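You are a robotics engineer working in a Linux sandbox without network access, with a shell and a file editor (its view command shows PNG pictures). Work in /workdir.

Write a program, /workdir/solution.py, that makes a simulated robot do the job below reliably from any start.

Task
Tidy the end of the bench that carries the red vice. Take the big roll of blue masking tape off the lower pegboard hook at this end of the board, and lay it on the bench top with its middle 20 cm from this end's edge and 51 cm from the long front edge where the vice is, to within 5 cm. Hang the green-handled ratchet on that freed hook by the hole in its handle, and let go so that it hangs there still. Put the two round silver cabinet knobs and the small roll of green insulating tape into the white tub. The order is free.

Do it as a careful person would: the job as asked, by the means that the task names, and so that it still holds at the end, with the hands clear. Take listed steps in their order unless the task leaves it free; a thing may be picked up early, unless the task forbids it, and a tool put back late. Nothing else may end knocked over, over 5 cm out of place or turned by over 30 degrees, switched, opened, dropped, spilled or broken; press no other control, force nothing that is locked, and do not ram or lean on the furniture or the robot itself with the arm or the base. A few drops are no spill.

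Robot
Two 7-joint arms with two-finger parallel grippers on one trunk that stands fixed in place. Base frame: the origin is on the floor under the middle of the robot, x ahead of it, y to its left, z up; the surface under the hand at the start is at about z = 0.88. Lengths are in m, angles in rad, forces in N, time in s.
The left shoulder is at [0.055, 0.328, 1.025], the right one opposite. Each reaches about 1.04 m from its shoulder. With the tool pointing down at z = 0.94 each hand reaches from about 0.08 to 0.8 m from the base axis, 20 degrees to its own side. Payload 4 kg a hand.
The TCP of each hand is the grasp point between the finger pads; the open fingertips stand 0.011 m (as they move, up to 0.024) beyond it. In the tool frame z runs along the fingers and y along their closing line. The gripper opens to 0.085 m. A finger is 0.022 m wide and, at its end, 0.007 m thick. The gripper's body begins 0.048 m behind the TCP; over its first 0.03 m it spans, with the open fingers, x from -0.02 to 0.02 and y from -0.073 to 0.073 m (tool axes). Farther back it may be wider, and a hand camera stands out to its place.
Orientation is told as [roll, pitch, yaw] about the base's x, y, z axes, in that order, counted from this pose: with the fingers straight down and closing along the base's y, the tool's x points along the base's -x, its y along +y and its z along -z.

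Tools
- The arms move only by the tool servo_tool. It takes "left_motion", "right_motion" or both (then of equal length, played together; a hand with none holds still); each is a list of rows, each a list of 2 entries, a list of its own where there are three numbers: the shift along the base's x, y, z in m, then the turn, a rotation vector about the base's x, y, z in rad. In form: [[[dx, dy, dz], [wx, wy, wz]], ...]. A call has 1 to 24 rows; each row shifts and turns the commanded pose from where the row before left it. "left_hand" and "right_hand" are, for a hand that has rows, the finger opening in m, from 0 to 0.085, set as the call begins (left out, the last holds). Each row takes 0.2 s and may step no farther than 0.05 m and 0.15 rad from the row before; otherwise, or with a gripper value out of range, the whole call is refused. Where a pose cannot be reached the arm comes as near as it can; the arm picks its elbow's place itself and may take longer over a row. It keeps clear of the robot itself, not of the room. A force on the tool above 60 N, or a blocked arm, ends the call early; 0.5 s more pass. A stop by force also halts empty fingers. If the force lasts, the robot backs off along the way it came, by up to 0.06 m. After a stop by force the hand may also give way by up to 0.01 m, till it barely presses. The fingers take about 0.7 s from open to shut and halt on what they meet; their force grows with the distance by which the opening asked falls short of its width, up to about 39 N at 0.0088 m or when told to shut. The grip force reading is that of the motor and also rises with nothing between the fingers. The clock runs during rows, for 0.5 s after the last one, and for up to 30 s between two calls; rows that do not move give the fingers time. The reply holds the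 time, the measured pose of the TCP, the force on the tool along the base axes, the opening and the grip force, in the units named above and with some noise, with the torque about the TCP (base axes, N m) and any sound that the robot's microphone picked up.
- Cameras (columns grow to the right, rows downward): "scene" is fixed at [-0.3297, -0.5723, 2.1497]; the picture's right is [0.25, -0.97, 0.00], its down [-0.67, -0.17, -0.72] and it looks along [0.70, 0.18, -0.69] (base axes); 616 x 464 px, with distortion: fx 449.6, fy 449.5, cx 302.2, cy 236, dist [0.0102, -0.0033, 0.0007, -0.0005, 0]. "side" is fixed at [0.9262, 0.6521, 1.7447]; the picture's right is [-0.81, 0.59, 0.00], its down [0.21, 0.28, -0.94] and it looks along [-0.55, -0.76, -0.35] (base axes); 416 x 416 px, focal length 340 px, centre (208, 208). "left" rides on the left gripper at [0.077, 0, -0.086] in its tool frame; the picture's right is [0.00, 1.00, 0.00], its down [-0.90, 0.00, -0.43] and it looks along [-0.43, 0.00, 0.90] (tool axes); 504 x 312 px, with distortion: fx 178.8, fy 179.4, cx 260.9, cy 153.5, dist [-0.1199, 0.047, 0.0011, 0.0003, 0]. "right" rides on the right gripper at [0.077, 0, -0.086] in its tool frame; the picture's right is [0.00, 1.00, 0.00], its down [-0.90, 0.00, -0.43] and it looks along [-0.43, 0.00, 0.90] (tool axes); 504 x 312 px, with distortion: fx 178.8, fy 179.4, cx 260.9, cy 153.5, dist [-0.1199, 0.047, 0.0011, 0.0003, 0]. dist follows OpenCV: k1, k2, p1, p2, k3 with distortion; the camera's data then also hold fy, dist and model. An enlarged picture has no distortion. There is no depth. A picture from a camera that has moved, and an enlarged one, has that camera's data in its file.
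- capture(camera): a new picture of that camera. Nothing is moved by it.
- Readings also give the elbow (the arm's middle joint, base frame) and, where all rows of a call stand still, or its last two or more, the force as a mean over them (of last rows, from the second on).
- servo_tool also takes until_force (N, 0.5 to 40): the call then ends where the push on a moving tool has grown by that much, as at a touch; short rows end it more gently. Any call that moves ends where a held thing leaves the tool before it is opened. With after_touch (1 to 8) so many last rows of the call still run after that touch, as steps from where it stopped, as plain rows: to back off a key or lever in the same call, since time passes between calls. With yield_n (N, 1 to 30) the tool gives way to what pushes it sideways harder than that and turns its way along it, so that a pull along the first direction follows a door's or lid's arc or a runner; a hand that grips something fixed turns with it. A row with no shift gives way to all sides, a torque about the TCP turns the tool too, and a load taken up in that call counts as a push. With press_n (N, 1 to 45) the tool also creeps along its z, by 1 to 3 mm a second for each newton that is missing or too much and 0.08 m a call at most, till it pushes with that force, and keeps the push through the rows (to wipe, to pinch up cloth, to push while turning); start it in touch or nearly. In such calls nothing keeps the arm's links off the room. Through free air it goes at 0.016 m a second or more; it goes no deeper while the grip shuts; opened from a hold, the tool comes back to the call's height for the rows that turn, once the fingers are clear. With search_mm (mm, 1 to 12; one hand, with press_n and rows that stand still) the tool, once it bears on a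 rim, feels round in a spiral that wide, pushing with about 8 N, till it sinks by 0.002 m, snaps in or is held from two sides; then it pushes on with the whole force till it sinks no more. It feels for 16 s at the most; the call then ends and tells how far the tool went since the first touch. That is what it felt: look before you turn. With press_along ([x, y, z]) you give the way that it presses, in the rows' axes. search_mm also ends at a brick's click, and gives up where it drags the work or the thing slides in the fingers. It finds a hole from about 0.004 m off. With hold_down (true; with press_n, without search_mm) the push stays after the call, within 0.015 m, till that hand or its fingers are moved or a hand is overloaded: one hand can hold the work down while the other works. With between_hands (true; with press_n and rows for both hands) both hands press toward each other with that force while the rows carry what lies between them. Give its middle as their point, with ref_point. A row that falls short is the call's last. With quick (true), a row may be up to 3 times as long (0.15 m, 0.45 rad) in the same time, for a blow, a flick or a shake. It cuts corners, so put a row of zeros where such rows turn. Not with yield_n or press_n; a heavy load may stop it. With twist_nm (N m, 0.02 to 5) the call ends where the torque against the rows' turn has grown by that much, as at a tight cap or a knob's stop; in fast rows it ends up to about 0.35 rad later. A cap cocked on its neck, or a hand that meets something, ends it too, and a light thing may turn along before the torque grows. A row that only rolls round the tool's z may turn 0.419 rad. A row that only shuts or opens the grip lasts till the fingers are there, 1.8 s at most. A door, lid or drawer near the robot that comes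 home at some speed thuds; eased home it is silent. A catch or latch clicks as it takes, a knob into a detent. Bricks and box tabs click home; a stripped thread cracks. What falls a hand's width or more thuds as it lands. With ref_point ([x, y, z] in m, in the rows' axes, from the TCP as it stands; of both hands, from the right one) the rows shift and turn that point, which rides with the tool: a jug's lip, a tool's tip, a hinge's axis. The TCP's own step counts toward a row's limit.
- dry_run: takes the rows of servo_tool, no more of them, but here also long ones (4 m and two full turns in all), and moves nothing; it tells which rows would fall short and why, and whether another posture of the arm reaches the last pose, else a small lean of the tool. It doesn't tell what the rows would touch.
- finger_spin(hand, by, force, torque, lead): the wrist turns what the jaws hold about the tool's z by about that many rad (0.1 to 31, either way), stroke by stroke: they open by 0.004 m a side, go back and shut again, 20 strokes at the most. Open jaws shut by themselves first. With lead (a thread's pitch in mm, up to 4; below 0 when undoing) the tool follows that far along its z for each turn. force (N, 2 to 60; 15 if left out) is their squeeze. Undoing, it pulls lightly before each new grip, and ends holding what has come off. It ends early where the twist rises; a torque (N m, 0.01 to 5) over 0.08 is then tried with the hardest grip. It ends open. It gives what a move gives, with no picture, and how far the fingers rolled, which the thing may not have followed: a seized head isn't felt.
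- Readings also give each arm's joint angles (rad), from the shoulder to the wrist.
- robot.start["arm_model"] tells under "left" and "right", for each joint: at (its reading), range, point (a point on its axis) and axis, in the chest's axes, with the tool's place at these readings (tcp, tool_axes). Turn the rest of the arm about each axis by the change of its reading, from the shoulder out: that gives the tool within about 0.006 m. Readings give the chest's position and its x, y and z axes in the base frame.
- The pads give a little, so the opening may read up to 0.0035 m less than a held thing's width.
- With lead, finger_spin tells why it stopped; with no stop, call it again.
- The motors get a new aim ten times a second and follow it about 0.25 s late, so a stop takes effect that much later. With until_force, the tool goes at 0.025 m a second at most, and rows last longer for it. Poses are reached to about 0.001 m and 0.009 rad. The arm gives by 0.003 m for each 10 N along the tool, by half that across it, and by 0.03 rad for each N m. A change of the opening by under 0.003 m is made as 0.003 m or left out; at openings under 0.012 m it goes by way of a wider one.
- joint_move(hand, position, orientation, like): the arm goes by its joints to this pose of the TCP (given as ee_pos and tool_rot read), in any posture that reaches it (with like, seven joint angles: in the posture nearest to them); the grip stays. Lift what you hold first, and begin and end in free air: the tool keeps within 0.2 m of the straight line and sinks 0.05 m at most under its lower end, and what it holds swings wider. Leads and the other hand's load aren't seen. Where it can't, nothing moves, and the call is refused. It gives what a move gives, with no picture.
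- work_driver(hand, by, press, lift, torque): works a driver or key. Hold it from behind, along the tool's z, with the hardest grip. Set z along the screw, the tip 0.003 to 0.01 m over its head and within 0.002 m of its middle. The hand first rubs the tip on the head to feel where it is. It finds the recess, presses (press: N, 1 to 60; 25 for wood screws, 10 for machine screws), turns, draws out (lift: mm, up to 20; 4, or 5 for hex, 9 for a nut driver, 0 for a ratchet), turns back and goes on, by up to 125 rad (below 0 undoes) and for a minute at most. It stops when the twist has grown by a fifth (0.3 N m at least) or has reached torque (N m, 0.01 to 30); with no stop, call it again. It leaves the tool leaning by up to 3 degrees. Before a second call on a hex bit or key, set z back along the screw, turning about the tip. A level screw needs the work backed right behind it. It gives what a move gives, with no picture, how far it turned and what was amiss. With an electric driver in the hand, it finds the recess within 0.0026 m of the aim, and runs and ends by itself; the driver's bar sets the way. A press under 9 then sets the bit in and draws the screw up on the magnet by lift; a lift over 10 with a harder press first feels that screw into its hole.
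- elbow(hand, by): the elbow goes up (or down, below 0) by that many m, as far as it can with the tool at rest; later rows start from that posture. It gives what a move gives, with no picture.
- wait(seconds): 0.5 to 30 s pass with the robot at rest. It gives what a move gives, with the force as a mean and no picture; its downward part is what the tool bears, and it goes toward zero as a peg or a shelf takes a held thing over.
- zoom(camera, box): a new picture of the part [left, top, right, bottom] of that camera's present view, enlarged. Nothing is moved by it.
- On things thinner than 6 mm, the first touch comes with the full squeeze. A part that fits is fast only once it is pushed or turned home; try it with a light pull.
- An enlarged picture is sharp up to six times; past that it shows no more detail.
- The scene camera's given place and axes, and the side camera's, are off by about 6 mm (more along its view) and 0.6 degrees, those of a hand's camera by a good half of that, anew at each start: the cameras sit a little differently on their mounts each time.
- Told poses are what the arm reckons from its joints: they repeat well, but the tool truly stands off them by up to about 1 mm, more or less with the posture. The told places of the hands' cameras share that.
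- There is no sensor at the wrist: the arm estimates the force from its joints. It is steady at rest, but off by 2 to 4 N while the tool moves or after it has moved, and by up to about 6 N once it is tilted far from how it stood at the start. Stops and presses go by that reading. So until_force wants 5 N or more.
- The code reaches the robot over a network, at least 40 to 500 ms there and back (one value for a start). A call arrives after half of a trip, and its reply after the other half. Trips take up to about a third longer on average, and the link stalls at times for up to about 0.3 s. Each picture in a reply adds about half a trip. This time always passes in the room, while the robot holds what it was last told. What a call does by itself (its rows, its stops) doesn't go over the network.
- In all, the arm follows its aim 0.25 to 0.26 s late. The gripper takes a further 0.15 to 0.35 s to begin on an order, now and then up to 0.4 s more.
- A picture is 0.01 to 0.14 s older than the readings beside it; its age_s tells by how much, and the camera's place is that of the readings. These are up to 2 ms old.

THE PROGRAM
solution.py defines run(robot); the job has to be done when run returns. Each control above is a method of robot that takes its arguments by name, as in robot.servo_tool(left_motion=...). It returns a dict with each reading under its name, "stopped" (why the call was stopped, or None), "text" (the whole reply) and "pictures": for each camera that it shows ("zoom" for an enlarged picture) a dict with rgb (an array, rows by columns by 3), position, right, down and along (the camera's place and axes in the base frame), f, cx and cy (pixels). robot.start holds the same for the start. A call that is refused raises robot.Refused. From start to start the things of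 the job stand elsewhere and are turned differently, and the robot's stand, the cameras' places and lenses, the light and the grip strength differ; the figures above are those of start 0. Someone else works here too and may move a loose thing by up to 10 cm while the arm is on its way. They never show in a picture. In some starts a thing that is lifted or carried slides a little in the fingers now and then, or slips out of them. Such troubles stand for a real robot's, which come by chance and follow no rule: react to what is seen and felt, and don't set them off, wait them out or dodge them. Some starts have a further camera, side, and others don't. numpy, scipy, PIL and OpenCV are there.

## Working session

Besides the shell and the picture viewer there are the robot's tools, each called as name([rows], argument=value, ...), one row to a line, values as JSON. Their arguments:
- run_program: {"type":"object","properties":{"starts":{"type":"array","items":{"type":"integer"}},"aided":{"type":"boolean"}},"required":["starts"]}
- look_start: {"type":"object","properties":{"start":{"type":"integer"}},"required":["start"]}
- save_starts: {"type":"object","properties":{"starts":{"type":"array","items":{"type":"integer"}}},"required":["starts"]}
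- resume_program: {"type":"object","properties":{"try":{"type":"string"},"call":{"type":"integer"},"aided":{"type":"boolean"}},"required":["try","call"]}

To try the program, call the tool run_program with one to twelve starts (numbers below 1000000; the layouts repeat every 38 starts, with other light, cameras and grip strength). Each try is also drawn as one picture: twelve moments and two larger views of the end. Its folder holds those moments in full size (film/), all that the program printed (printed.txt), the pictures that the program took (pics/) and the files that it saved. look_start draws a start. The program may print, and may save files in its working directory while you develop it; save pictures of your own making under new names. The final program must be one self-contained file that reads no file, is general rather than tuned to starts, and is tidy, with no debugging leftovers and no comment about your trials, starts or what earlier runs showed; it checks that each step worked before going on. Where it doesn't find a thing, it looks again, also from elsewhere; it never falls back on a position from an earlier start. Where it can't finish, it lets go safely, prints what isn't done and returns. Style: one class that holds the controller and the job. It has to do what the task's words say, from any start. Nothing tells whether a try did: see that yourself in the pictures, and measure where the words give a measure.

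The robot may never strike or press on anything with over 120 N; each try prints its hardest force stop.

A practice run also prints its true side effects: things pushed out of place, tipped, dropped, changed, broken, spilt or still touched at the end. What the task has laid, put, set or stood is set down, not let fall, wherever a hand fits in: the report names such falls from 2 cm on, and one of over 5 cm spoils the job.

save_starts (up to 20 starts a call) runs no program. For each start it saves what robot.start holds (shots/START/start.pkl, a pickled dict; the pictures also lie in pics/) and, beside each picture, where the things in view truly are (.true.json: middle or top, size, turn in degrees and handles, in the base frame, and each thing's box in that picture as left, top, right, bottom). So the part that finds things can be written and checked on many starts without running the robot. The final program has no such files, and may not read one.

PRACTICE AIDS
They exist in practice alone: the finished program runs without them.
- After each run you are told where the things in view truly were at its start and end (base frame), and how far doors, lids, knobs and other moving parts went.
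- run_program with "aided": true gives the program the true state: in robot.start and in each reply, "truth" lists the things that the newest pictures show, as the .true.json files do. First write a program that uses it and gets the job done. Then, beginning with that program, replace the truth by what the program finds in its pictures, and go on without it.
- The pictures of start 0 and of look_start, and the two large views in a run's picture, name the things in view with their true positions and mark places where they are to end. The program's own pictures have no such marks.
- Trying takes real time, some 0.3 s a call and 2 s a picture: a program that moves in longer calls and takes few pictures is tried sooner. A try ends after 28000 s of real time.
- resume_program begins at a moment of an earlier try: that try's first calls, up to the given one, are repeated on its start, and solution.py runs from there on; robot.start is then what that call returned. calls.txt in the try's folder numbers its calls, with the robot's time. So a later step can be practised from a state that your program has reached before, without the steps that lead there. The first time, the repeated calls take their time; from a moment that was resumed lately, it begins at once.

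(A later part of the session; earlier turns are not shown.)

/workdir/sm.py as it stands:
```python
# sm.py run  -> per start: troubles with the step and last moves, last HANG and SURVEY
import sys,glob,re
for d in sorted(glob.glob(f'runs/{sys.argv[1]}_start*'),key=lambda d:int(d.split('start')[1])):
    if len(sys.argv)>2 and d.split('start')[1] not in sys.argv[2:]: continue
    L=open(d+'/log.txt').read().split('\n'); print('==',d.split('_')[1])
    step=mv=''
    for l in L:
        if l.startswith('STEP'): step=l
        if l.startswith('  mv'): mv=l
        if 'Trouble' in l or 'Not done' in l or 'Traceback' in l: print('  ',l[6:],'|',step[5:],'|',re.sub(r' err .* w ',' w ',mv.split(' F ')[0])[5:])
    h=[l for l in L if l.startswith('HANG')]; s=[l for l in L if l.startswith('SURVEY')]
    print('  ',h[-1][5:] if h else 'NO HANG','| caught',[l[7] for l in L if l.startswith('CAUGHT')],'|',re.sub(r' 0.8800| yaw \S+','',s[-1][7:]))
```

run_program(starts=[235,236,237,238,239,240,241,242,244,245,246,247])

```text
start 235: the program ran to its end; ended at 415 s after 171 calls; force stops 0; side effects: none; picture: runs/071_start235/film.png
truly, at the start (base frame, m): masking tape middle [0.402, -0.794, 1.591], turned -11.0 degrees; ratchet middle [0.583, -0.575, 0.896], turned 91.0 degrees; bottom right pegboard hook top [0.402, -0.761, 1.629], turned 180.0 degrees; insulating tape middle [0.616, -0.202, 0.889], turned -65.0 degrees; weighing tub inside top [0.477, -0.194, 0.883], turned -93.0 degrees; cabinet knob middle [0.364, -0.557, 0.892], turned -2.0 degrees; cabinet knob middle [0.383, -0.405, 0.892], turned -102.0 degrees; weighing tub middle [0.477, -0.194, 0.905], turned -93.0 degrees; vice jaw middle [0.34, -0.097, 0.958], slid to 0.0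 (shut 0.0, open 0.064); vice screw handle middle [0.316, -0.007, 0.93], turned to 0.0 degrees (shut 0.0, open 3840.0); bench grinder wheels middle [0.77, -0.43, 1.005], turned to 0.0 degrees (shut 0.0, open 180.0)
truly, at the end (base frame, m): 
truly, parts that move: vice jaw slides from 0 (shut) to 64 (open) mm: 0 at the start, 0 to 0 on the way, 0 at the end; vice screw handle turns from 0 (shut) to 3840 (open) degrees: 0 at the start, 0 to 0 on the way, 0 at the end; bench grinder wheels turns from 0 (shut) to 180 (open) degrees: 0 at the start, 0 to 0 on the way, 0 at the end; bench grinder switch turns from -7 (shut) to 7 (open) degrees: -7 at the start, -7 to -7 on the way, -7 at the end
Trouble: the fingers did not shut on the knob.
The job is done.

start 236: the program ran to its end; ended at 329 s after 143 calls; force stops 0; side effects: none; picture: runs/071_start236/film.png
truly, at the start (base frame, m): masking tape middle [0.352, -0.844, 1.591], turned -11.0 degrees; ratchet middle [0.319, -0.575, 0.896], turned 7.0 degrees; bottom right pegboard hook top [0.352, -0.811, 1.629], turned 180.0 degrees; insulating tape middle [0.469, -0.221, 0.889], turned 5.0 degrees; weighing tub inside top [0.417, -0.366, 0.883], turned -124.0 degrees; cabinet knob middle [0.506, -0.585, 0.892], turned 62.0 degrees; cabinet knob middle [0.211, -0.27, 0.892], turned -158.0 degrees; weighing tub middle [0.417, -0.366, 0.905], turned -124.0 degrees; vice jaw middle [0.29, -0.147, 0.958], slid to 0.0 (shut 0.0, open 0.064); vice screw handle middle [0.266, -0.057, 0.93], turned to 0.0 degrees (shut 0.0, open 3840.0); bench grinder wheels middle [0.72, -0.48, 1.005], turned to 0.0 degrees (shut 0.0, open 180.0); bench grinder switch middle [0.72, -0.405,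 0.908], turned to -7.0 degrees (shut -7.0, open 7.0)
truly, at the end (base frame, m): masking tape middle [0.35, -0.668, 0.892], turned -88.0 degrees; ratchet middle [0.342, -0.717, 1.573], turned 90.0 degrees; bottom right pegboard hook top [0.352, -0.811, 1.629], turned 180.0 degrees; insulating tape middle [0.392, -0.379, 0.893], turned 2.0 degrees; weighing tub inside top [0.417, -0.366, 0.883], turned -124.0 degrees; cabinet knob middle [0.444, -0.382, 0.896], turned 57.0 degrees; cabinet knob middle [0.432, -0.335, 0.896], turned 82.0 degrees; weighing tub middle [0.417, -0.366, 0.905], turned -124.0 degrees; vice jaw middle [0.29, -0.147, 0.958], slid to 0.0 (shut 0.0, open 0.064); bench grinder wheels middle [0.72, -0.48, 1.005], turned to 0.0 degrees (shut 0.0, open 180.0); bench grinder switch middle [0.72, -0.405, 0.908], turned to -7.0 degrees (shut -7.0, open 7.0); vice screw handle middle [0.266, -0.057, 0.93], turned to 0.0 degrees (shut 0.0, open 3840.0)
truly, parts that move: vice jaw slides from 0 (shut) to 64 (open) mm: 0 at the start, 0 to 0 on the way, 0 at the end; vice screw handle turns from 0 (shut) to 3840 (open) degrees: 0 at the start, 0 to 0 on the way, 0 at the end; bench grinder wheels turns from 0 (shut) to 180 (open) degrees: 0 at the start, 0 to 0 on the way, 0 at the end; bench grinder switch turns from -7 (shut) to 7 (open) degrees: -7 at the start, -7 to -7 on the way, -7 at the end
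The job is done.

start 237: the program ran to its end; ended at 442 s after 171 calls; force stops 0; side effects: none; picture: runs/071_start237/film.png
truly, at the start (base frame, m): masking tape middle [0.402, -0.794, 1.591], turned -11.0 degrees; ratchet middle [0.39, -0.548, 0.896], turned 0.0 degrees; bottom right pegboard hook top [0.402, -0.761, 1.629], turned 180.0 degrees; insulating tape middle [0.559, -0.175, 0.889], turned 44.0 degrees; weighing tub inside top [0.484, -0.407, 0.883], turned -68.0 degrees; cabinet knob middle [0.532, -0.597, 0.892], turned -160.0 degrees; cabinet knob middle [0.451, -0.286, 0.892], turned 46.0 degrees; weighing tub middle [0.484, -0.407, 0.905], turned -68.0 degrees; vice jaw middle [0.34, -0.097, 0.958], slid to 0.0 (shut 0.0, open 0.064); vice screw handle middle [0.316, -0.007, 0.93], turned to 0.0 degrees (shut 0.0, open 3840.0); bench grinder wheels middle [0.77, -0.43, 1.005], turned to 0.0 degrees (shut 0.0, open 180.0)
truly, at the end (base frame, m): masking tape middle [0.4, -0.618, 0.892], turned -117.0 degrees; ratchet middle [0.391, -0.667, 1.573], turned 90.0 degrees; bottom right pegboard hook top [0.402, -0.761, 1.629], turned 180.0 degrees; insulating tape middle [0.481, -0.436, 0.893], turned 77.0 degrees; weighing tub inside top [0.484, -0.407, 0.883], turned -68.0 degrees; cabinet knob middle [0.501, -0.378, 0.896], turned 127.0 degrees; cabinet knob middle [0.464, -0.38, 0.896], turned 35.0 degrees; weighing tub middle [0.484, -0.407, 0.905], turned -68.0 degrees; vice jaw middle [0.34, -0.097, 0.958], slid to 0.0 (shut 0.0, open 0.064); bench grinder wheels middle [0.77, -0.43, 1.005], turned to 0.0 degrees (shut 0.0, open 180.0); vice screw handle middle [0.316, -0.007, 0.93], turned to 0.0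 degrees (shut 0.0, open 3840.0); bench grinder switch middle [0.77, -0.355, 0.908], turned to -7.0 degrees (shut -7.0, open 7.0)
truly, parts that move: vice jaw slides from 0 (shut) to 64 (open) mm: 0 at the start, 0 to 0 on the way, 0 at the end; vice screw handle turns from 0 (shut) to 3840 (open) degrees: 0 at the start, 0 to 0 on the way, 0 at the end; bench grinder wheels turns from 0 (shut) to 180 (open) degrees: 0 at the start, 0 to 0 on the way, 0 at the end; bench grinder switch turns from -7 (shut) to 7 (open) degrees: -7 at the start, -7 to -7 on the way, -7 at the end
Trouble: the fingers did not shut on the tape.
The job is done.

start 238: the program ran to its end; ended at 376 s after 144 calls; force stops 0; side effects: none; picture: runs/071_start238/film.png
truly, at the start (base frame, m): masking tape middle [0.352, -0.844, 1.591], turned -11.0 degrees; ratchet middle [0.279, -0.569, 0.896], turned -12.0 degrees; bottom right pegboard hook top [0.352, -0.811, 1.629], turned 180.0 degrees; insulating tape middle [0.497, -0.278, 0.889], turned -83.0 degrees; weighing tub inside top [0.41, -0.437, 0.883], turned 94.0 degrees; cabinet knob middle [0.533, -0.54, 0.892], turned -73.0 degrees; cabinet knob middle [0.309, -0.374, 0.892], turned -41.0 degrees; weighing tub middle [0.41, -0.437, 0.905], turned 94.0 degrees; vice jaw middle [0.29, -0.147, 0.958], slid to 0.0 (shut 0.0, open 0.064); vice screw handle middle [0.266, -0.057, 0.93], turned to 0.0 degrees (shut 0.0, open 3840.0); bench grinder wheels middle [0.72, -0.48, 1.005], turned to 0.0 degrees (shut 0.0, open 180.0); bench grinder switch middle [0.72, -0.405, 0.908], turned to -7.0 degrees (shut -7.0, open 7.0)
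truly, at the end (base frame, m): 
truly, parts that move: vice jaw slides from 0 (shut) to 64 (open) mm: 0 at the start, 0 to 0 on the way, 0 at the end; vice screw handle turns from 0 (shut) to 3840 (open) degrees: 0 at the start, 0 to 0 on the way, 0 at the end; bench grinder wheels turns from 0 (shut) to 180 (open) degrees: 0 at the start, 0 to 0 on the way, 0 at the end; bench grinder switch turns from -7 (shut) to 7 (open) degrees: -7 at the start, -7 to -7 on the way, -7 at the end
The job is done.

start 239: the program ran to its end; ended at 566 s after 228 calls; force stops 0; side effects: none; picture: runs/071_start239/film.png
truly, at the start (base frame, m): masking tape middle [0.402, -0.794, 1.591], turned -11.0 degrees; ratchet middle [0.517, -0.468, 0.896], turned 0.0 degrees; bottom right pegboard hook top [0.402, -0.761, 1.629], turned 180.0 degrees; insulating tape middle [0.433, -0.383, 0.889], turned -94.0 degrees; weighing tub inside top [0.632, -0.284, 0.883], turned -125.0 degrees; cabinet knob middle [0.234, -0.591, 0.892], turned -148.0 degrees; cabinet knob middle [0.272, -0.312, 0.892], turned 105.0 degrees; vice jaw middle [0.34, -0.097, 0.958], slid to 0.0 (shut 0.0, open 0.064); weighing tub middle [0.632, -0.284, 0.905], turned -125.0 degrees; vice screw handle middle [0.316, -0.007, 0.93], turned to 0.0 degrees (shut 0.0, open 3840.0); bench grinder wheels middle [0.77, -0.43, 1.005], turned to 0.0 degrees (shut 0.0, open 180.0)
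truly, at the end (base frame, m): masking tape middle [0.4, -0.621, 0.892], turned -60.0 degrees; ratchet middle [0.391, -0.667, 1.573], turned 91.0 degrees; bottom right pegboard hook top [0.402, -0.761, 1.629], turned 180.0 degrees; insulating tape middle [0.612, -0.276, 0.893], turned -88.0 degrees; weighing tub inside top [0.635, -0.271, 0.883], turned -134.0 degrees; cabinet knob middle [0.67, -0.266, 0.896], turned -95.0 degrees; cabinet knob middle [0.648, -0.236, 0.896], turned -108.0 degrees; vice jaw middle [0.34, -0.097, 0.958], slid to 0.0 (shut 0.0, open 0.064); weighing tub middle [0.635, -0.271, 0.905], turned -134.0 degrees; bench grinder wheels middle [0.77, -0.43, 1.005], turned to 0.0 degrees (shut 0.0, open 180.0); vice screw handle middle [0.316, -0.007, 0.93], turned to 0.0 degrees (shut 0.0, open 3840.0); bench grinder switch middle [0.77, -0.355, 0.908], turned to -7.0 degrees (shut -7.0, open 7.0)
truly, parts that move: vice jaw slides from 0 (shut) to 64 (open) mm: 0 at the start, 0 to 0 on the way, 0 at the end; vice screw handle turns from 0 (shut) to 3840 (open) degrees: 0 at the start, 0 to 0 on the way, 0 at the end; bench grinder wheels turns from 0 (shut) to 180 (open) degrees: 0 at the start, 0 to 0 on the way, 0 at the end; bench grinder switch turns from -7 (shut) to 7 (open) degrees: -7 at the start, -7 to -7 on the way, -7 at the end
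Trouble: something is in the way of the roll.
Trouble: the roll slipped from the fingers.
Trouble: the ratchet slipped from the fingers.
The job is done.

start 240: the program ran to its end; ended at 325 s after 143 calls; force stops 0; side effects: none; picture: runs/071_start240/film.png
truly, at the start (base frame, m): masking tape middle [0.352, -0.844, 1.591], turned -11.0 degrees; ratchet middle [0.406, -0.553, 0.896], turned 149.0 degrees; bottom right pegboard hook top [0.352, -0.811, 1.629], turned 180.0 degrees; insulating tape middle [0.538, -0.254, 0.889], turned 2.0 degrees; weighing tub inside top [0.416, -0.38, 0.883], turned 0.0 degrees; cabinet knob middle [0.421, -0.249, 0.892], turned 57.0 degrees; cabinet knob middle [0.204, -0.578, 0.892], turned -128.0 degrees; weighing tub middle [0.416, -0.38, 0.905], turned 0.0 degrees; vice jaw middle [0.29, -0.147, 0.958], slid to 0.0 (shut 0.0, open 0.064); vice screw handle middle [0.266, -0.057, 0.93], turned to 0.0 degrees (shut 0.0, open 3840.0); bench grinder wheels middle [0.72, -0.48, 1.005], turned to 0.0 degrees (shut 0.0, open 180.0); bench grinder switch middle [0.72, -0.405, 0.908], turned to -7.0 degrees (shut -7.0, open 7.0)
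truly, at the end (base frame, m): masking tape middle [0.35, -0.667, 0.892], turned -87.0 degrees; ratchet middle [0.339, -0.717, 1.573], turned 91.0 degrees; bottom right pegboard hook top [0.352, -0.811, 1.629], turned 180.0 degrees; insulating tape middle [0.393, -0.397, 0.893], turned -50.0 degrees; weighing tub inside top [0.416, -0.38, 0.883], turned 0.0 degrees; cabinet knob middle [0.417, -0.349, 0.896], turned 27.0 degrees; cabinet knob middle [0.45, -0.391, 0.896], turned -35.0 degrees; weighing tub middle [0.416, -0.38, 0.905], turned 0.0 degrees; vice jaw middle [0.29, -0.147, 0.958], slid to 0.0 (shut 0.0, open 0.064); bench grinder wheels middle [0.72, -0.48, 1.005], turned to 0.0 degrees (shut 0.0, open 180.0); bench grinder switch middle [0.72, -0.405, 0.908], turned to -7.0 degrees (shut -7.0, open 7.0); vice screw handle middle [0.266, -0.057, 0.93], turned to 0.0 degrees (shut 0.0, open 3840.0)
truly, parts that move: vice jaw slides from 0 (shut) to 64 (open) mm: 0 at the start, 0 to 0 on the way, 0 at the end; vice screw handle turns from 0 (shut) to 3840 (open) degrees: 0 at the start, 0 to 0 on the way, 0 at the end; bench grinder wheels turns from 0 (shut) to 180 (open) degrees: 0 at the start, 0 to 0 on the way, 0 at the end; bench grinder switch turns from -7 (shut) to 7 (open) degrees: -7 at the start, -7 to -7 on the way, -7 at the end
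The job is done.

start 241: the program ran to its end; ended at 411 s after 174 calls; force stops 0; side effects: none; picture: runs/071_start241/film.png
truly, at the start (base frame, m): masking tape middle [0.402, -0.794, 1.591], turned -11.0 degrees; ratchet middle [0.528, -0.601, 0.896], turned 107.0 degrees; bottom right pegboard hook top [0.402, -0.761, 1.629], turned 180.0 degrees; insulating tape middle [0.296, -0.399, 0.889], turned -68.0 degrees; weighing tub inside top [0.51, -0.427, 0.883], turned 0.0 degrees; cabinet knob middle [0.571, -0.319, 0.892], turned 4.0 degrees; cabinet knob middle [0.335, -0.57, 0.892], turned -85.0 degrees; weighing tub middle [0.51, -0.427, 0.905], turned 0.0 degrees; vice jaw middle [0.34, -0.097, 0.958], slid to 0.0 (shut 0.0, open 0.064); vice screw handle middle [0.316, -0.007, 0.93], turned to 0.0 degrees (shut 0.0, open 3840.0); bench grinder wheels middle [0.77, -0.43, 1.005], turned to 0.0 degrees (shut 0.0, open 180.0)
truly, at the end (base frame, m): 
truly, parts that move: vice jaw slides from 0 (shut) to 64 (open) mm: 0 at the start, 0 to 0 on the way, 0 at the end; vice screw handle turns from 0 (shut) to 3840 (open) degrees: 0 at the start, 0 to 0 on the way, 0 at the end; bench grinder wheels turns from 0 (shut) to 180 (open) degrees: 0 at the start, 0 to 0 on the way, 0 at the end; bench grinder switch turns from -7 (shut) to 7 (open) degrees: -7 at the start, -7 to -7 on the way, -7 at the end
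Trouble: the knob slipped from the fingers.
The job is done.

start 242: the program ran to its end; ended at 381 s after 143 calls; force stops 0; side effects: none; picture: runs/071_start242/film.png
truly, at the start (base frame, m): masking tape middle [0.402, -0.794, 1.591], turned -11.0 degrees; ratchet middle [0.385, -0.551, 0.896], turned 172.0 degrees; bottom right pegboard hook top [0.402, -0.761, 1.629], turned 180.0 degrees; insulating tape middle [0.438, -0.23, 0.889], turned 70.0 degrees; weighing tub inside top [0.483, -0.384, 0.883], turned -105.0 degrees; cabinet knob middle [0.555, -0.537, 0.892], turned -141.0 degrees; cabinet knob middle [0.308, -0.408, 0.892], turned 123.0 degrees; weighing tub middle [0.483, -0.384, 0.905], turned -105.0 degrees; vice jaw middle [0.34, -0.097, 0.958], slid to 0.0 (shut 0.0, open 0.064); vice screw handle middle [0.316, -0.007, 0.93], turned to 0.0 degrees (shut 0.0, open 3840.0); bench grinder wheels middle [0.77, -0.43, 1.005], turned to 0.0 degrees (shut 0.0, open 180.0)
truly, at the end (base frame, m): masking tape middle [0.398, -0.619, 0.892], turned -75.0 degrees; ratchet middle [0.391, -0.667, 1.573], turned 90.0 degrees; bottom right pegboard hook top [0.402, -0.761, 1.629], turned 180.0 degrees; insulating tape middle [0.464, -0.405, 0.893], turned 145.0 degrees; weighing tub inside top [0.483, -0.384, 0.883], turned -106.0 degrees; cabinet knob middle [0.513, -0.394, 0.896], turned -124.0 degrees; cabinet knob middle [0.485, -0.35, 0.896], turned 76.0 degrees; weighing tub middle [0.483, -0.384, 0.905], turned -106.0 degrees; vice jaw middle [0.34, -0.097, 0.958], slid to 0.0 (shut 0.0, open 0.064); bench grinder wheels middle [0.77, -0.43, 1.005], turned to 0.0 degrees (shut 0.0, open 180.0); vice screw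 handle middle [0.316, -0.007, 0.93], turned to 0.0 degrees (shut 0.0, open 3840.0); bench grinder switch middle [0.77, -0.355, 0.908], turned to -7.0 degrees (shut -7.0, open 7.0)
truly, parts that move: vice jaw slides from 0 (shut) to 64 (open) mm: 0 at the start, 0 to 0 on the way, 0 at the end; vice screw handle turns from 0 (shut) to 3840 (open) degrees: 0 at the start, 0 to 0 on the way, 0 at the end; bench grinder wheels turns from 0 (shut) to 180 (open) degrees: 0 at the start, 0 to 0 on the way, 0 at the end; bench grinder switch turns from -7 (shut) to 7 (open) degrees: -7 at the start, -7 to -7 on the way, -7 at the end
The job is done.

start 244: the program ran to its end; ended at 433 s after 173 calls; force stops 0; side effects: none; picture: runs/071_start244/film.png
truly, at the start (base frame, m): masking tape middle [0.402, -0.844, 1.591], turned -11.0 degrees; ratchet middle [0.481, -0.571, 0.896], turned -1.0 degrees; bottom right pegboard hook top [0.402, -0.811, 1.629], turned 180.0 degrees; insulating tape middle [0.453, -0.414, 0.889], turned 44.0 degrees; weighing tub inside top [0.634, -0.311, 0.883], turned 26.0 degrees; cabinet knob middle [0.35, -0.407, 0.892], turned 153.0 degrees; cabinet knob middle [0.22, -0.347, 0.892], turned 21.0 degrees; vice jaw middle [0.34, -0.147, 0.958], slid to 0.0 (shut 0.0, open 0.064); vice screw handle middle [0.316, -0.057, 0.93], turned to 0.0 degrees (shut 0.0, open 3840.0); weighing tub middle [0.634, -0.311, 0.905], turned 26.0 degrees; bench grinder wheels middle [0.77, -0.48, 1.005], turned to 0.0 degrees (shut 0.0, open 180.0)
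truly, at the end (base frame, m): masking tape middle [0.396, -0.67, 0.892], turned -73.0 degrees; ratchet middle [0.389, -0.717, 1.573], turned 91.0 degrees; bottom right pegboard hook top [0.402, -0.811, 1.629], turned 180.0 degrees; insulating tape middle [0.621, -0.337, 0.893], turned -152.0 degrees; weighing tub inside top [0.634, -0.311, 0.883], turned 26.0 degrees; cabinet knob middle [0.669, -0.302, 0.896], turned -68.0 degrees; cabinet knob middle [0.637, -0.277, 0.896], turned -11.0 degrees; vice jaw middle [0.34, -0.147, 0.958], slid to 0.0 (shut 0.0, open 0.064); weighing tub middle [0.634, -0.311, 0.905], turned 26.0 degrees; bench grinder wheels middle [0.77, -0.48, 1.005], turned to 0.0 degrees (shut 0.0, open 180.0); vice screw handle middle [0.316, -0.057, 0.93], turned to 0.0 degrees (shut 0.0, open 3840.0); bench grinder switch middle [0.77, -0.405, 0.908], turned to -7.0 degrees (shut -7.0, open 7.0)
truly, parts that move: vice jaw slides from 0 (shut) to 64 (open) mm: 0 at the start, 0 to 0 on the way, 0 at the end; vice screw handle turns from 0 (shut) to 3840 (open) degrees: 0 at the start, 0 to 0 on the way, 0 at the end; bench grinder wheels turns from 0 (shut) to 180 (open) degrees: 0 at the start, 0 to 0 on the way, 0 at the end; bench grinder switch turns from -7 (shut) to 7 (open) degrees: -7 at the start, -7 to -7 on the way, -7 at the end
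Trouble: the knob slipped from the fingers.
The job is done.

start 245: the program ran to its end; ended at 636 s after 292 calls; force stops 0; side effects: none; picture: runs/071_start245/film.png
truly, at the start (base frame, m): masking tape middle [0.352, -0.844, 1.591], turned -11.0 degrees; ratchet middle [0.472, -0.416, 0.896], turned 13.0 degrees; bottom right pegboard hook top [0.352, -0.811, 1.629], turned 180.0 degrees; insulating tape middle [0.601, -0.215, 0.889], turned 126.0 degrees; weighing tub inside top [0.501, -0.614, 0.883], turned 82.0 degrees; cabinet knob middle [0.209, -0.506, 0.892], turned -134.0 degrees; cabinet knob middle [0.213, -0.42, 0.892], turned 126.0 degrees; vice jaw middle [0.29, -0.147, 0.958], slid to 0.0 (shut 0.0, open 0.064); vice screw handle middle [0.266, -0.057, 0.93], turned to 0.0 degrees (shut 0.0, open 3840.0); weighing tub middle [0.501, -0.614, 0.905], turned 82.0 degrees; bench grinder wheels middle [0.72, -0.48, 1.005], turned to 0.0 degrees (shut 0.0, open 180.0); bench grinder switch middle [0.72, -0.405, 0.908], turned to -7.0 degrees (shut -7.0, open 7.0)
truly, at the end (base frame, m): 
truly, parts that move: vice jaw slides from 0 (shut) to 64 (open) mm: 0 at the start, 0 to 0 on the way, 0 at the end; vice screw handle turns from 0 (shut) to 3840 (open) degrees: 0 at the start, 0 to 0 on the way, 0 at the end; bench grinder wheels turns from 0 (shut) to 180 (open) degrees: 0 at the start, 0 to 0 on the way, 0 at the end; bench grinder switch turns from -7 (shut) to 7 (open) degrees: -7 at the start, -7 to -7 on the way, -7 at the end
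Trouble: the fingers did not shut on the knob.
Trouble: the ratchet slipped from the fingers.
Trouble: the ratchet slipped from the fingers.
Trouble: the ratchet slipped from the fingers.
Trouble: the ratchet slipped from the fingers.
The job is done.

start 246: the program ran to its end; ended at 360 s after 150 calls; force stops 0; side effects: none; picture: runs/071_start246/film.png
truly, at the start (base frame, m): masking tape middle [0.402, -0.794, 1.591], turned -11.0 degrees; ratchet middle [0.46, -0.499, 0.896], turned 20.0 degrees; bottom right pegboard hook top [0.402, -0.761, 1.629], turned 180.0 degrees; insulating tape middle [0.594, -0.147, 0.889], turned -67.0 degrees; weighing tub inside top [0.645, -0.297, 0.883], turned -97.0 degrees; cabinet knob middle [0.232, -0.349, 0.892], turned -127.0 degrees; cabinet knob middle [0.259, -0.414, 0.892], turned -148.0 degrees; vice jaw middle [0.34, -0.097, 0.958], slid to 0.0 (shut 0.0, open 0.064); weighing tub middle [0.645, -0.297, 0.905], turned -97.0 degrees; vice screw handle middle [0.316, -0.007, 0.93], turned to 0.0 degrees (shut 0.0, open 3840.0); bench grinder wheels middle [0.77, -0.43, 1.005], turned to 0.0 degrees (shut 0.0, open 180.0)
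truly, at the end (base frame, m): masking tape middle [0.398, -0.619, 0.892], turned -72.0 degrees; ratchet middle [0.391, -0.667, 1.573], turned 90.0 degrees; bottom right pegboard hook top [0.402, -0.761, 1.629], turned 180.0 degrees; insulating tape middle [0.662, -0.3, 0.893], turned -127.0 degrees; weighing tub inside top [0.647, -0.286, 0.883], turned -97.0 degrees; cabinet knob middle [0.662, -0.246, 0.896], turned 4.0 degrees; cabinet knob middle [0.625, -0.262, 0.896], turned -77.0 degrees; vice jaw middle [0.34, -0.097, 0.958], slid to 0.0 (shut 0.0, open 0.064); weighing tub middle [0.647, -0.286, 0.905], turned -97.0 degrees; bench grinder wheels middle [0.77, -0.43, 1.005], turned to 0.0 degrees (shut 0.0, open 180.0); vice screw handle middle [0.316, -0.007, 0.93], turned to 0.0 degrees (shut 0.0, open 3840.0); bench grinder switch middle [0.77, -0.355, 0.908], turned to -7.0 degrees (shut -7.0, open 7.0)
truly, parts that move: vice jaw slides from 0 (shut) to 64 (open) mm: 0 at the start, 0 to 0 on the way, 0 at the end; vice screw handle turns from 0 (shut) to 3840 (open) degrees: 0 at the start, 0 to 0 on the way, 0 at the end; bench grinder wheels turns from 0 (shut) to 180 (open) degrees: 0 at the start, 0 to 0 on the way, 0 at the end; bench grinder switch turns from -7 (shut) to 7 (open) degrees: -7 at the start, -7 to -7 on the way, -7 at the end
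The job is done.

start 247: the program ran to its end; ended at 641 s after 271 calls; force stops 0; side effects: none; picture: runs/071_start247/film.png
truly, at the start (base frame, m): masking tape middle [0.402, -0.794, 1.591], turned -11.0 degrees; ratchet middle [0.378, -0.502, 0.896], turned -171.0 degrees; bottom right pegboard hook top [0.402, -0.761, 1.629], turned 180.0 degrees; insulating tape middle [0.487, -0.197, 0.889], turned -54.0 degrees; weighing tub inside top [0.534, -0.345, 0.883], turned -81.0 degrees; cabinet knob middle [0.376, -0.297, 0.892], turned -33.0 degrees; cabinet knob middle [0.292, -0.616, 0.892], turned 44.0 degrees; weighing tub middle [0.534, -0.345, 0.905], turned -81.0 degrees; vice jaw middle [0.34, -0.097, 0.958], slid to 0.0 (shut 0.0, open 0.064); vice screw handle middle [0.316, -0.007, 0.93], turned to 0.0 degrees (shut 0.0, open 3840.0); bench grinder wheels middle [0.77, -0.43, 1.005], turned to 0.0 degrees (shut 0.0, open 180.0)
truly, at the end (base frame, m): 
truly, parts that move: vice jaw slides from 0 (shut) to 64 (open) mm: 0 at the start, 0 to 0 on the way, 0 at the end; vice screw handle turns from 0 (shut) to 3840 (open) degrees: 0 at the start, 0 to 0 on the way, 0 at the end; bench grinder wheels turns from 0 (shut) to 180 (open) degrees: 0 at the start, 0 to 0 on the way, 0 at the end; bench grinder switch turns from -7 (shut) to 7 (open) degrees: -7 at the start, -7 to -7 on the way, -7 at the end
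Trouble: the knob lay too cramped to be taken.
Trouble: the knob lay too cramped to be taken.
Trouble: something is in the way of the roll.
Trouble: the ratchet slipped from the fingers.
The job is done.
```

```bash
cd /workdir; python3 sm.py 071 235 238 239 241 245 247 | cut -c1-260
```

```text
== start235
   Trouble: the fingers did not shut on the knob. | pick knob t 129.2 | t=154.5 (0.3654 -0.5569 1.0018) hlb [-75.0, 0.0, 0.0] w 0.0408
   view 46 score 1.07 hole [  1.7  -6.3 -14.2] swing 1 | caught ['T'] | corner (0.2010 -0.1110) tub(0.4781 -0.1940) roll(0.3971 -0.6199) tub: ['tape', 'knob', 'knob']
== start238
   view 35 score 1.10 hole [ -0.3  -6.3 -14.2] swing 1 | caught ['T'] | corner (0.1510 -0.1610) tub(0.4112 -0.4368) roll(0.3511 -0.6681) tub: ['tape', 'knob', 'knob']
== start239
   Trouble: something is in the way of the roll. | put  t 270.7 | t=281.6 (0.3522 -0.5810 1.0031) hlb [-90.0, 20.0, -0.0] w 0.016
   Trouble: the roll slipped from the fingers. | put  t 270.7 | t=314.3 (0.6268 -0.1557 1.1763) hlb [-90.0, 8.0, 10.0] w 0.0
   Trouble: the ratchet slipped from the fingers. | pick ratchet t 399.2 | t=411.4 (0.5018 -0.3597 0.9608) hlb [-90.0, 55.0, 0.0] w 0.0
   view 67 score 1.03 hole [ -0.3  -4.9 -15.6] swing 1 | caught ['T'] | corner (0.1990 -0.1110) tub(0.6350 -0.2713) roll(0.3977 -0.6217) tub: ['tape', 'knob', 'knob']
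== start241
   Trouble: the knob slipped from the fingers. | pick knob t 90.5 | t=116.0 (0.5570 -0.2890 0.9697) hlb [120.0, -23.0, -0.0] w 0.0
   view 46 score 1.11 hole [ -0.3  -6.3 -14.2] swing 1 | caught ['T'] | corner (0.2010 -0.1110) tub(0.5101 -0.4270) roll(0.3990 -0.6210) tub: ['tape', 'knob', 'knob']
== start245
   Trouble: the fingers did not shut on the knob. | pick knob t 92.9 | t=116.7 (0.2123 -0.4210 1.0024) hlb [-75.0, -0.0, -0.0] w 0.0411
   Trouble: the ratchet slipped from the fingers. | thread  t 320.7 | t=322.6 (0.4368 -0.3837 1.1849) hlb [-90.0, 65.0, -0.0] w 0.0
   Trouble: the ratchet slipped from the fingers. | thread  t 379.5 | t=381.8 (0.4195 -0.4406 1.2719) hlb [-90.0, 70.0, 0.0] w 0.0
   Trouble: the ratchet slipped from the fingers. | pick ratchet t 425.0 | t=436.6 (0.4266 -0.3436 0.9623) hlb [-90.0, 55.0, 0.0] w 0.0
   Trouble: the ratchet slipped from the fingers. | thread  t 492.9 | t=494.7 (0.4193 -0.3679 1.1653) hlb [-90.0, 64.0, 0.0] w 0.0
   view 90 score 1.06 hole [ -0.3  -6.3 -14.2] swing 1 | caught ['T'] | corner (0.1510 -0.1610) tub(0.5007 -0.6140) roll(0.3481 -0.6699) tub: ['tape', 'knob', 'knob']
== start247
   Trouble: the knob lay too cramped to be taken. | draw_out knob t 89.8 | t=115.9 (0.3764 -0.4006 1.0230) hlb [90.0, 23.0, -0.0] w 0.0
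   Trouble: the knob lay too cramped to be taken. | draw_out knob t 153.0 | t=192.8 (0.3901 -0.4542 0.9760) hlb [99.0, 60.0, 0.0] w 0.0
   Trouble: something is in the way of the roll. | put  t 348.6 | t=356.1 (0.3809 -0.5631 1.0042) hlb [-120.0, 20.0, 0.0] w 0.0187
   Trouble: the ratchet slipped from the fingers. | pick ratchet t 413.8 | t=424.7 (0.5093 -0.4995 0.9619) hlb [-90.0, 55.0, -0.0] w 0.0
   view 77 score 1.08 hole [ -3.7  -6.3 -14.2] swing -1 | caught ['T'] | corner (0.2010 -0.1110) tub(0.5350 -0.3450) roll(0.3950 -0.6170) tub: ['tape', 'knob', 'knob']
```

```bash
cd /workdir && grep -n "STEP\|PRINT\|SURVEY" runs/071_start247/log.txt | cut -c1-230 | head -16; for s in 239 247; do echo == $s; grep -B5 "in the way" runs/071_start$s/log.txt | cut -c1-250; done
```

```text
12:SURVEY corner (0.2010 -0.1110 0.8800) tub(0.5350 -0.3450 0.8800) yaw -80.8 ratchet(0.3791 -0.5020 0.8800) yaw -170.9 tape(0.4880 -0.1970 0.8800) yaw -90.0 knob(0.3770 -0.2970 0.8800) yaw -90.0 knob(0.2930 -0.6170 0.8800) yaw -9
13:STEP deliver tape t 30.1
14:STEP pick tape t 30.1
20:STEP put  t 72.0
29:STEP deliver knob t 89.8
30:STEP draw_out knob t 89.8
37:PRINT Trouble: the knob lay too cramped to be taken.
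50:SURVEY corner (0.2010 -0.1110 0.8800) tub(0.5350 -0.3450 0.8800) yaw -80.8 ratchet(0.3792 -0.5020 0.8800) yaw -170.8 knob(0.3780 -0.2968 0.8800) yaw -170.8 knob(0.2930 -0.6170 0.8800) yaw -170.8 tub: ['tape']
51:STEP deliver knob t 153.0
52:STEP draw_out knob t 153.0
59:PRINT Trouble: the knob lay too cramped to be taken.
72:SURVEY corner (0.2010 -0.1110 0.8800) tub(0.5350 -0.3450 0.8800) yaw -81.4 ratchet(0.3792 -0.5020 0.8800) yaw -170.8 knob(0.3730 -0.3610 0.8800) yaw -170.8 knob(0.2930 -0.6170 0.8800) yaw -170.8 tub: ['tape']
73:STEP deliver knob t 236.1
74:STEP pick knob t 236.1
80:STEP put  t 263.9
89:STEP deliver ratchet t 286.1
== 239
STEP deliver roll t 270.7
STEP put  t 270.7
  mv t=275.4 (0.3523 -0.5812 1.0049) hlb [-91.0, 20.0, -0.0] err [0.3 0.1 1.4] w 0.0176 F [-0.4, -1.1, -1.5] q [-0.2, 0.1, 0.3, 1.9, 0.3, 0.9, -1.3] el 1.44  
  mv t=279.9 (0.3521 -0.6093 0.9275) hlb [-90.0, 20.0, 0.0] err [ 0.1  6.2 22. ] w 0.016 F [-1.2, -0.6, 0.7] q [-0.3, 0.3, 0.3, 2.1, 0.3, 0.7, -1.2] el 1.43 stopped in row 4 (right hand): the force on the tool changed by as much as was asked; the  
  mv t=281.6 (0.3522 -0.5810 1.0031) hlb [-90.0, 20.0, -0.0] err [ 0.2  0.3 -0.4] w 0.016 F [0.4, -0.5, -2.2] q [-0.2, 0.1, 0.3, 1.9, 0.3, 0.9, -1.2] el 1.44  
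PRINT Trouble: something is in the way of the roll.
== 247
STEP deliver roll t 348.6
STEP put  t 348.6
  mv t=353.6 (0.3799 -0.5625 1.0032) hlb [-120.0, 20.0, 0.0] err [-0.2  0.6 -0.3] w 0.0187 F [-3.3, -0.1, 1.9] q [-0.3, 0.3, 0.1, 1.7, 0.3, 1.2, -1.8] el 1.43  
  mv t=355.3 (0.3761 -0.5679 0.9865) hlb [-120.0, 20.0, -0.0] err [13.1 24.8 81. ] w 0.0187 F [-2.9, 3.0, -0.1] q [-0.3, 0.3, 0.1, 1.8, 0.3, 1.1, -1.8] el 1.43 stopped in row 1 (right hand): the force on the tool changed by as much as was asked; the 
  mv t=356.1 (0.3809 -0.5631 1.0042) hlb [-120.0, 20.0, 0.0] err [0.8 0.  0.7] w 0.0187 F [-0.1, 2.4, -0.1] q [-0.3, 0.3, 0.1, 1.7, 0.3, 1.2, -1.8] el 1.43  
PRINT Trouble: something is in the way of the roll.
```

```bash
cd /workdir && grep -n -A22 "STEP unhook_roll" runs/071_start239/log.txt | cut -c1-150 | tail -19; grep -n -A12 "roll slipped" runs/071_start239/log.txt | grep SURVEY | cut -c1-300;  grep "SURVEY" runs/071_start239/log.txt | cut -c1-260; grep -l "in the way" runs/0[5-7]*/log.txt | while read f; do echo $f; grep -B2 "in the way" $f | grep -v "^--" | awk 'NR%3!=2' | cut -c1-135; done | tail -40
```

```text
86-ROLL (0.2030 -0.6960 0.7110)
87-  mv t=259.2 (0.3545 -0.7178 1.5865) hlb [-90.0, 110.0, -0.0] err [-0.5 -0.3  1. ] w 0.0419 F [-2.0, -0.1, 2.2] q [-0.1, -0.0, 0.2, 1.5, 1.9, 1.2, 
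88-  mv t=262.4 (0.3547 -0.7778 1.5865) hlb [-90.0, 110.0, -0.0] err [-0.3 -0.3  1. ] w 0.0419 F [-1.1, -1.6, 2.6] q [-0.2, 0.0, 0.3, 1.4, 1.9, 1.1, -
89-  mv t=264.4 (0.3563 -0.7773 1.5874) hlb [-90.0, 110.0, -0.0] err [1.3 0.2 1.9] w 0.0182 F [0.5, -1.3, 5.0] q [-0.2, 0.0, 0.3, 1.4, 1.9, 1.1, -1.6]
90-  mv t=270.7 (0.3509 -0.6602 1.6248) hlb [-90.0, 110.0, 0.0] err [-0.1  0.3  0.8] w 0.0182 F [-2.4, -1.7, 2.3] q [-0.0, -0.0, 0.1, 1.4, 1.9, 1.4, -
91-STEP deliver roll t 270.7
92-STEP put  t 270.7
93-  mv t=275.4 (0.3523 -0.5812 1.0049) hlb [-91.0, 20.0, -0.0] err [0.3 0.1 1.4] w 0.0176 F [-0.4, -1.1, -1.5] q [-0.2, 0.1, 0.3, 1.9, 0.3, 0.9, -1.3
94-  mv t=279.9 (0.3521 -0.6093 0.9275) hlb [-90.0, 20.0, 0.0] err [ 0.1  6.2 22. ] w 0.016 F [-1.2, -0.6, 0.7] q [-0.3, 0.3, 0.3, 2.1, 0.3, 0.7, -1.2
95-  mv t=281.6 (0.3522 -0.5810 1.0031) hlb [-90.0, 20.0, -0.0] err [ 0.2  0.3 -0.4] w 0.016 F [0.4, -0.5, -2.2] q [-0.2, 0.1, 0.3, 1.9, 0.3, 0.9, -1.
96-PRINT Trouble: something is in the way of the roll.
97-  mv t=284.0 (0.4196 -0.3806 1.1596) hlb [-90.0, -0.0, -0.0] err [-0.4 -0.6 -0.4] w 0.016 F [-0.8, -1.4, -1.5] q [-0.0, 0.1, 0.1, 1.4, -0.0, 1.7, -
98-  mv t=290.4 (0.4262 -0.4541 1.1737) hlb [57.0, 8.0, 0.0] err [ 0.8 -0.3  0.3] w 0.016 F [-0.5, 0.5, -2.1] q [-0.5, 0.2, -0.0, 1.3, -0.1, 1.7, 1.4]
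99-  mv t=295.8 (0.4603 -0.1558 1.1744) hlb [-90.0, 8.0, 0.0] err [0.3 0.2 1. ] w 0.016 F [-0.6, -0.8, -1.8] q [0.5, 0.4, -0.0, 1.0, 0.1, 1.8, -2.0] e
100-  mv t=298.2 (0.2997 -0.1562 1.1742) hlb [-90.0, 8.0, 0.0] err [-0.3 -0.2  0.8] w 0.016 F [-0.1, 0.2, -1.2] q [0.6, 0.0, -0.1, 1.4, 0.1, 1.8, -2.3
101-  mv t=301.5 (0.3008 -0.3357 1.1739) hlb [-90.0, 8.0, 0.0] err [0.8 0.3 0.5] w 0.016 F [-0.6, 0.4, -0.9] q [0.4, -0.2, 0.2, 1.6, 0.2, 1.7, -1.8] e
102-  mv t=304.0 (0.3004 -0.5314 1.1654) hlb [-90.0, 17.0, 0.0] err [0.4 0.1 0.6] w 0.016 F [0.5, -0.4, -1.1] q [0.2, -0.2, 0.5, 1.6, 0.4, 1.5, -1.2] 
103-  mv t=307.0 (0.4450 -0.5246 1.1649) hlb [-90.0, 18.0, 3.0] err [-0.4 -0.5  1.2] w 0.016 F [-1.2, -0.5, -1.5] q [0.2, 0.2, 0.6, 1.4, 0.2, 1.5, -1.
104-  mv t=309.1 (0.5760 -0.5063 1.1641) hlb [-90.0, 19.0, 9.0] err [-0.3  0.2  0.3] w 0.016 F [0.4, -0.2, -1.1] q [0.2, 0.4, 0.6, 1.1, 0.0, 1.5, -1.3
SURVEY corner (0.1990 -0.1110 0.8800) tub(0.6320 -0.2839 0.8800) yaw 55.5 ratchet(0.5159 -0.4680 0.8800) yaw -0.6 tape(0.4320 -0.3830 0.8800) yaw -90.0 knob(0.2710 -0.3130 0.8800) yaw -90.0 knob(0.2330 -0.5920 0.8800) yaw -90.0 tub: []
SURVEY corner (0.1990 -0.1110 0.8800) tub(0.6350 -0.2713 0.8800) yaw 46.7 ratchet(0.5030 -0.4809 0.8800) yaw 90.0 roll(0.7250 -0.1264 0.8800) yaw -43.4 tub: ['tape', 'knob', 'knob']
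SURVEY corner (0.1990 -0.1110 0.8800) tub(0.6350 -0.2713 0.8800) yaw 46.7 ratchet(0.5009 -0.4230 0.8800) yaw 89.1 roll(0.3977 -0.6217 0.8800) yaw -43.3 tub: ['tape', 'knob', 'knob']
SURVEY corner (0.1990 -0.1110 0.8800) tub(0.6350 -0.2713 0.8800) yaw 46.8 roll(0.3977 -0.6217 0.8800) yaw -43.3 tub: ['tape', 'knob', 'knob']
runs/050_start10/log.txt
  mv t=188.1 (0.4404 -0.4303 0.9488) hlb [-86.0, -28.0, 0.0] err [  3.  -16.6  33.6] w 0.0308 F [-1.4, -0.6, 1.9] q [-0.2, 0.5, 0.5, 1.
PRINT Trouble: something is in the way of the knob.
  mv t=246.3 (0.4377 -0.4186 0.9454) hlb [-159.0, -29.0, 0.0] err [ 1.5 -0.2 30.2] w 0.0308 F [-2.5, -1.8, 0.7] q [0.0, 0.1, 0.7, 2.3, 
PRINT Trouble: something is in the way of the knob.
  mv t=304.1 (0.4409 -0.4217 0.9514) hlb [-115.0, -29.0, 0.0] err [ 1.5  0.2 45.2] w 0.0308 F [-1.3, -1.4, 1.9] q [-0.2, 0.4, 0.6, 1.9,
PRINT Trouble: something is in the way of the knob.
  mv t=363.2 (0.4504 -0.4094 0.9552) hlb [-71.0, -29.0, 0.0] err [-1.6  1.  35. ] w 0.0308 F [-1.6, -0.7, 5.3] q [-0.1, 0.6, 0.5, 1.6, 
PRINT Trouble: something is in the way of the knob.
  mv t=422.9 (0.4468 -0.4077 0.9479) hlb [-146.0, -29.0, 0.0] err [ 2.6 -0.5 41.7] w 0.0304 F [-2.6, -1.9, 3.4] q [0.1, 0.2, 0.7, 2.2, 
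PRINT Trouble: something is in the way of the knob.
runs/051_start24/log.txt
  mv t=81.3 (0.5875 -0.3412 0.9514) hlb [87.0, -34.0, -0.0] err [ 1.5 22.5 37.5] w 0.0143 F [-1.1, -0.3, 0.1] q [0.2, 0.7, -0.1, 1.3, 0
PRINT Trouble: something is in the way of the tape.
  mv t=211.2 (0.5916 -0.3328 0.9639) hlb [87.0, -35.0, -0.0] err [ 2.5 31.3 50. ] w 0.014 F [-1.1, -0.7, -1.6] q [0.3, 0.7, -0.1, 1.2, 
PRINT Trouble: something is in the way of the tape.
runs/071_start239/log.txt
  mv t=279.9 (0.3521 -0.6093 0.9275) hlb [-90.0, 20.0, 0.0] err [ 0.1  6.2 22. ] w 0.016 F [-1.2, -0.6, 0.7] q [-0.3, 0.3, 0.3, 2.1, 0.
PRINT Trouble: something is in the way of the roll.
runs/071_start247/log.txt
  mv t=355.3 (0.3761 -0.5679 0.9865) hlb [-120.0, 20.0, -0.0] err [13.1 24.8 81. ] w 0.0187 F [-2.9, 3.0, -0.1] q [-0.3, 0.3, 0.1, 1.8,
PRINT Trouble: something is in the way of the roll.
```

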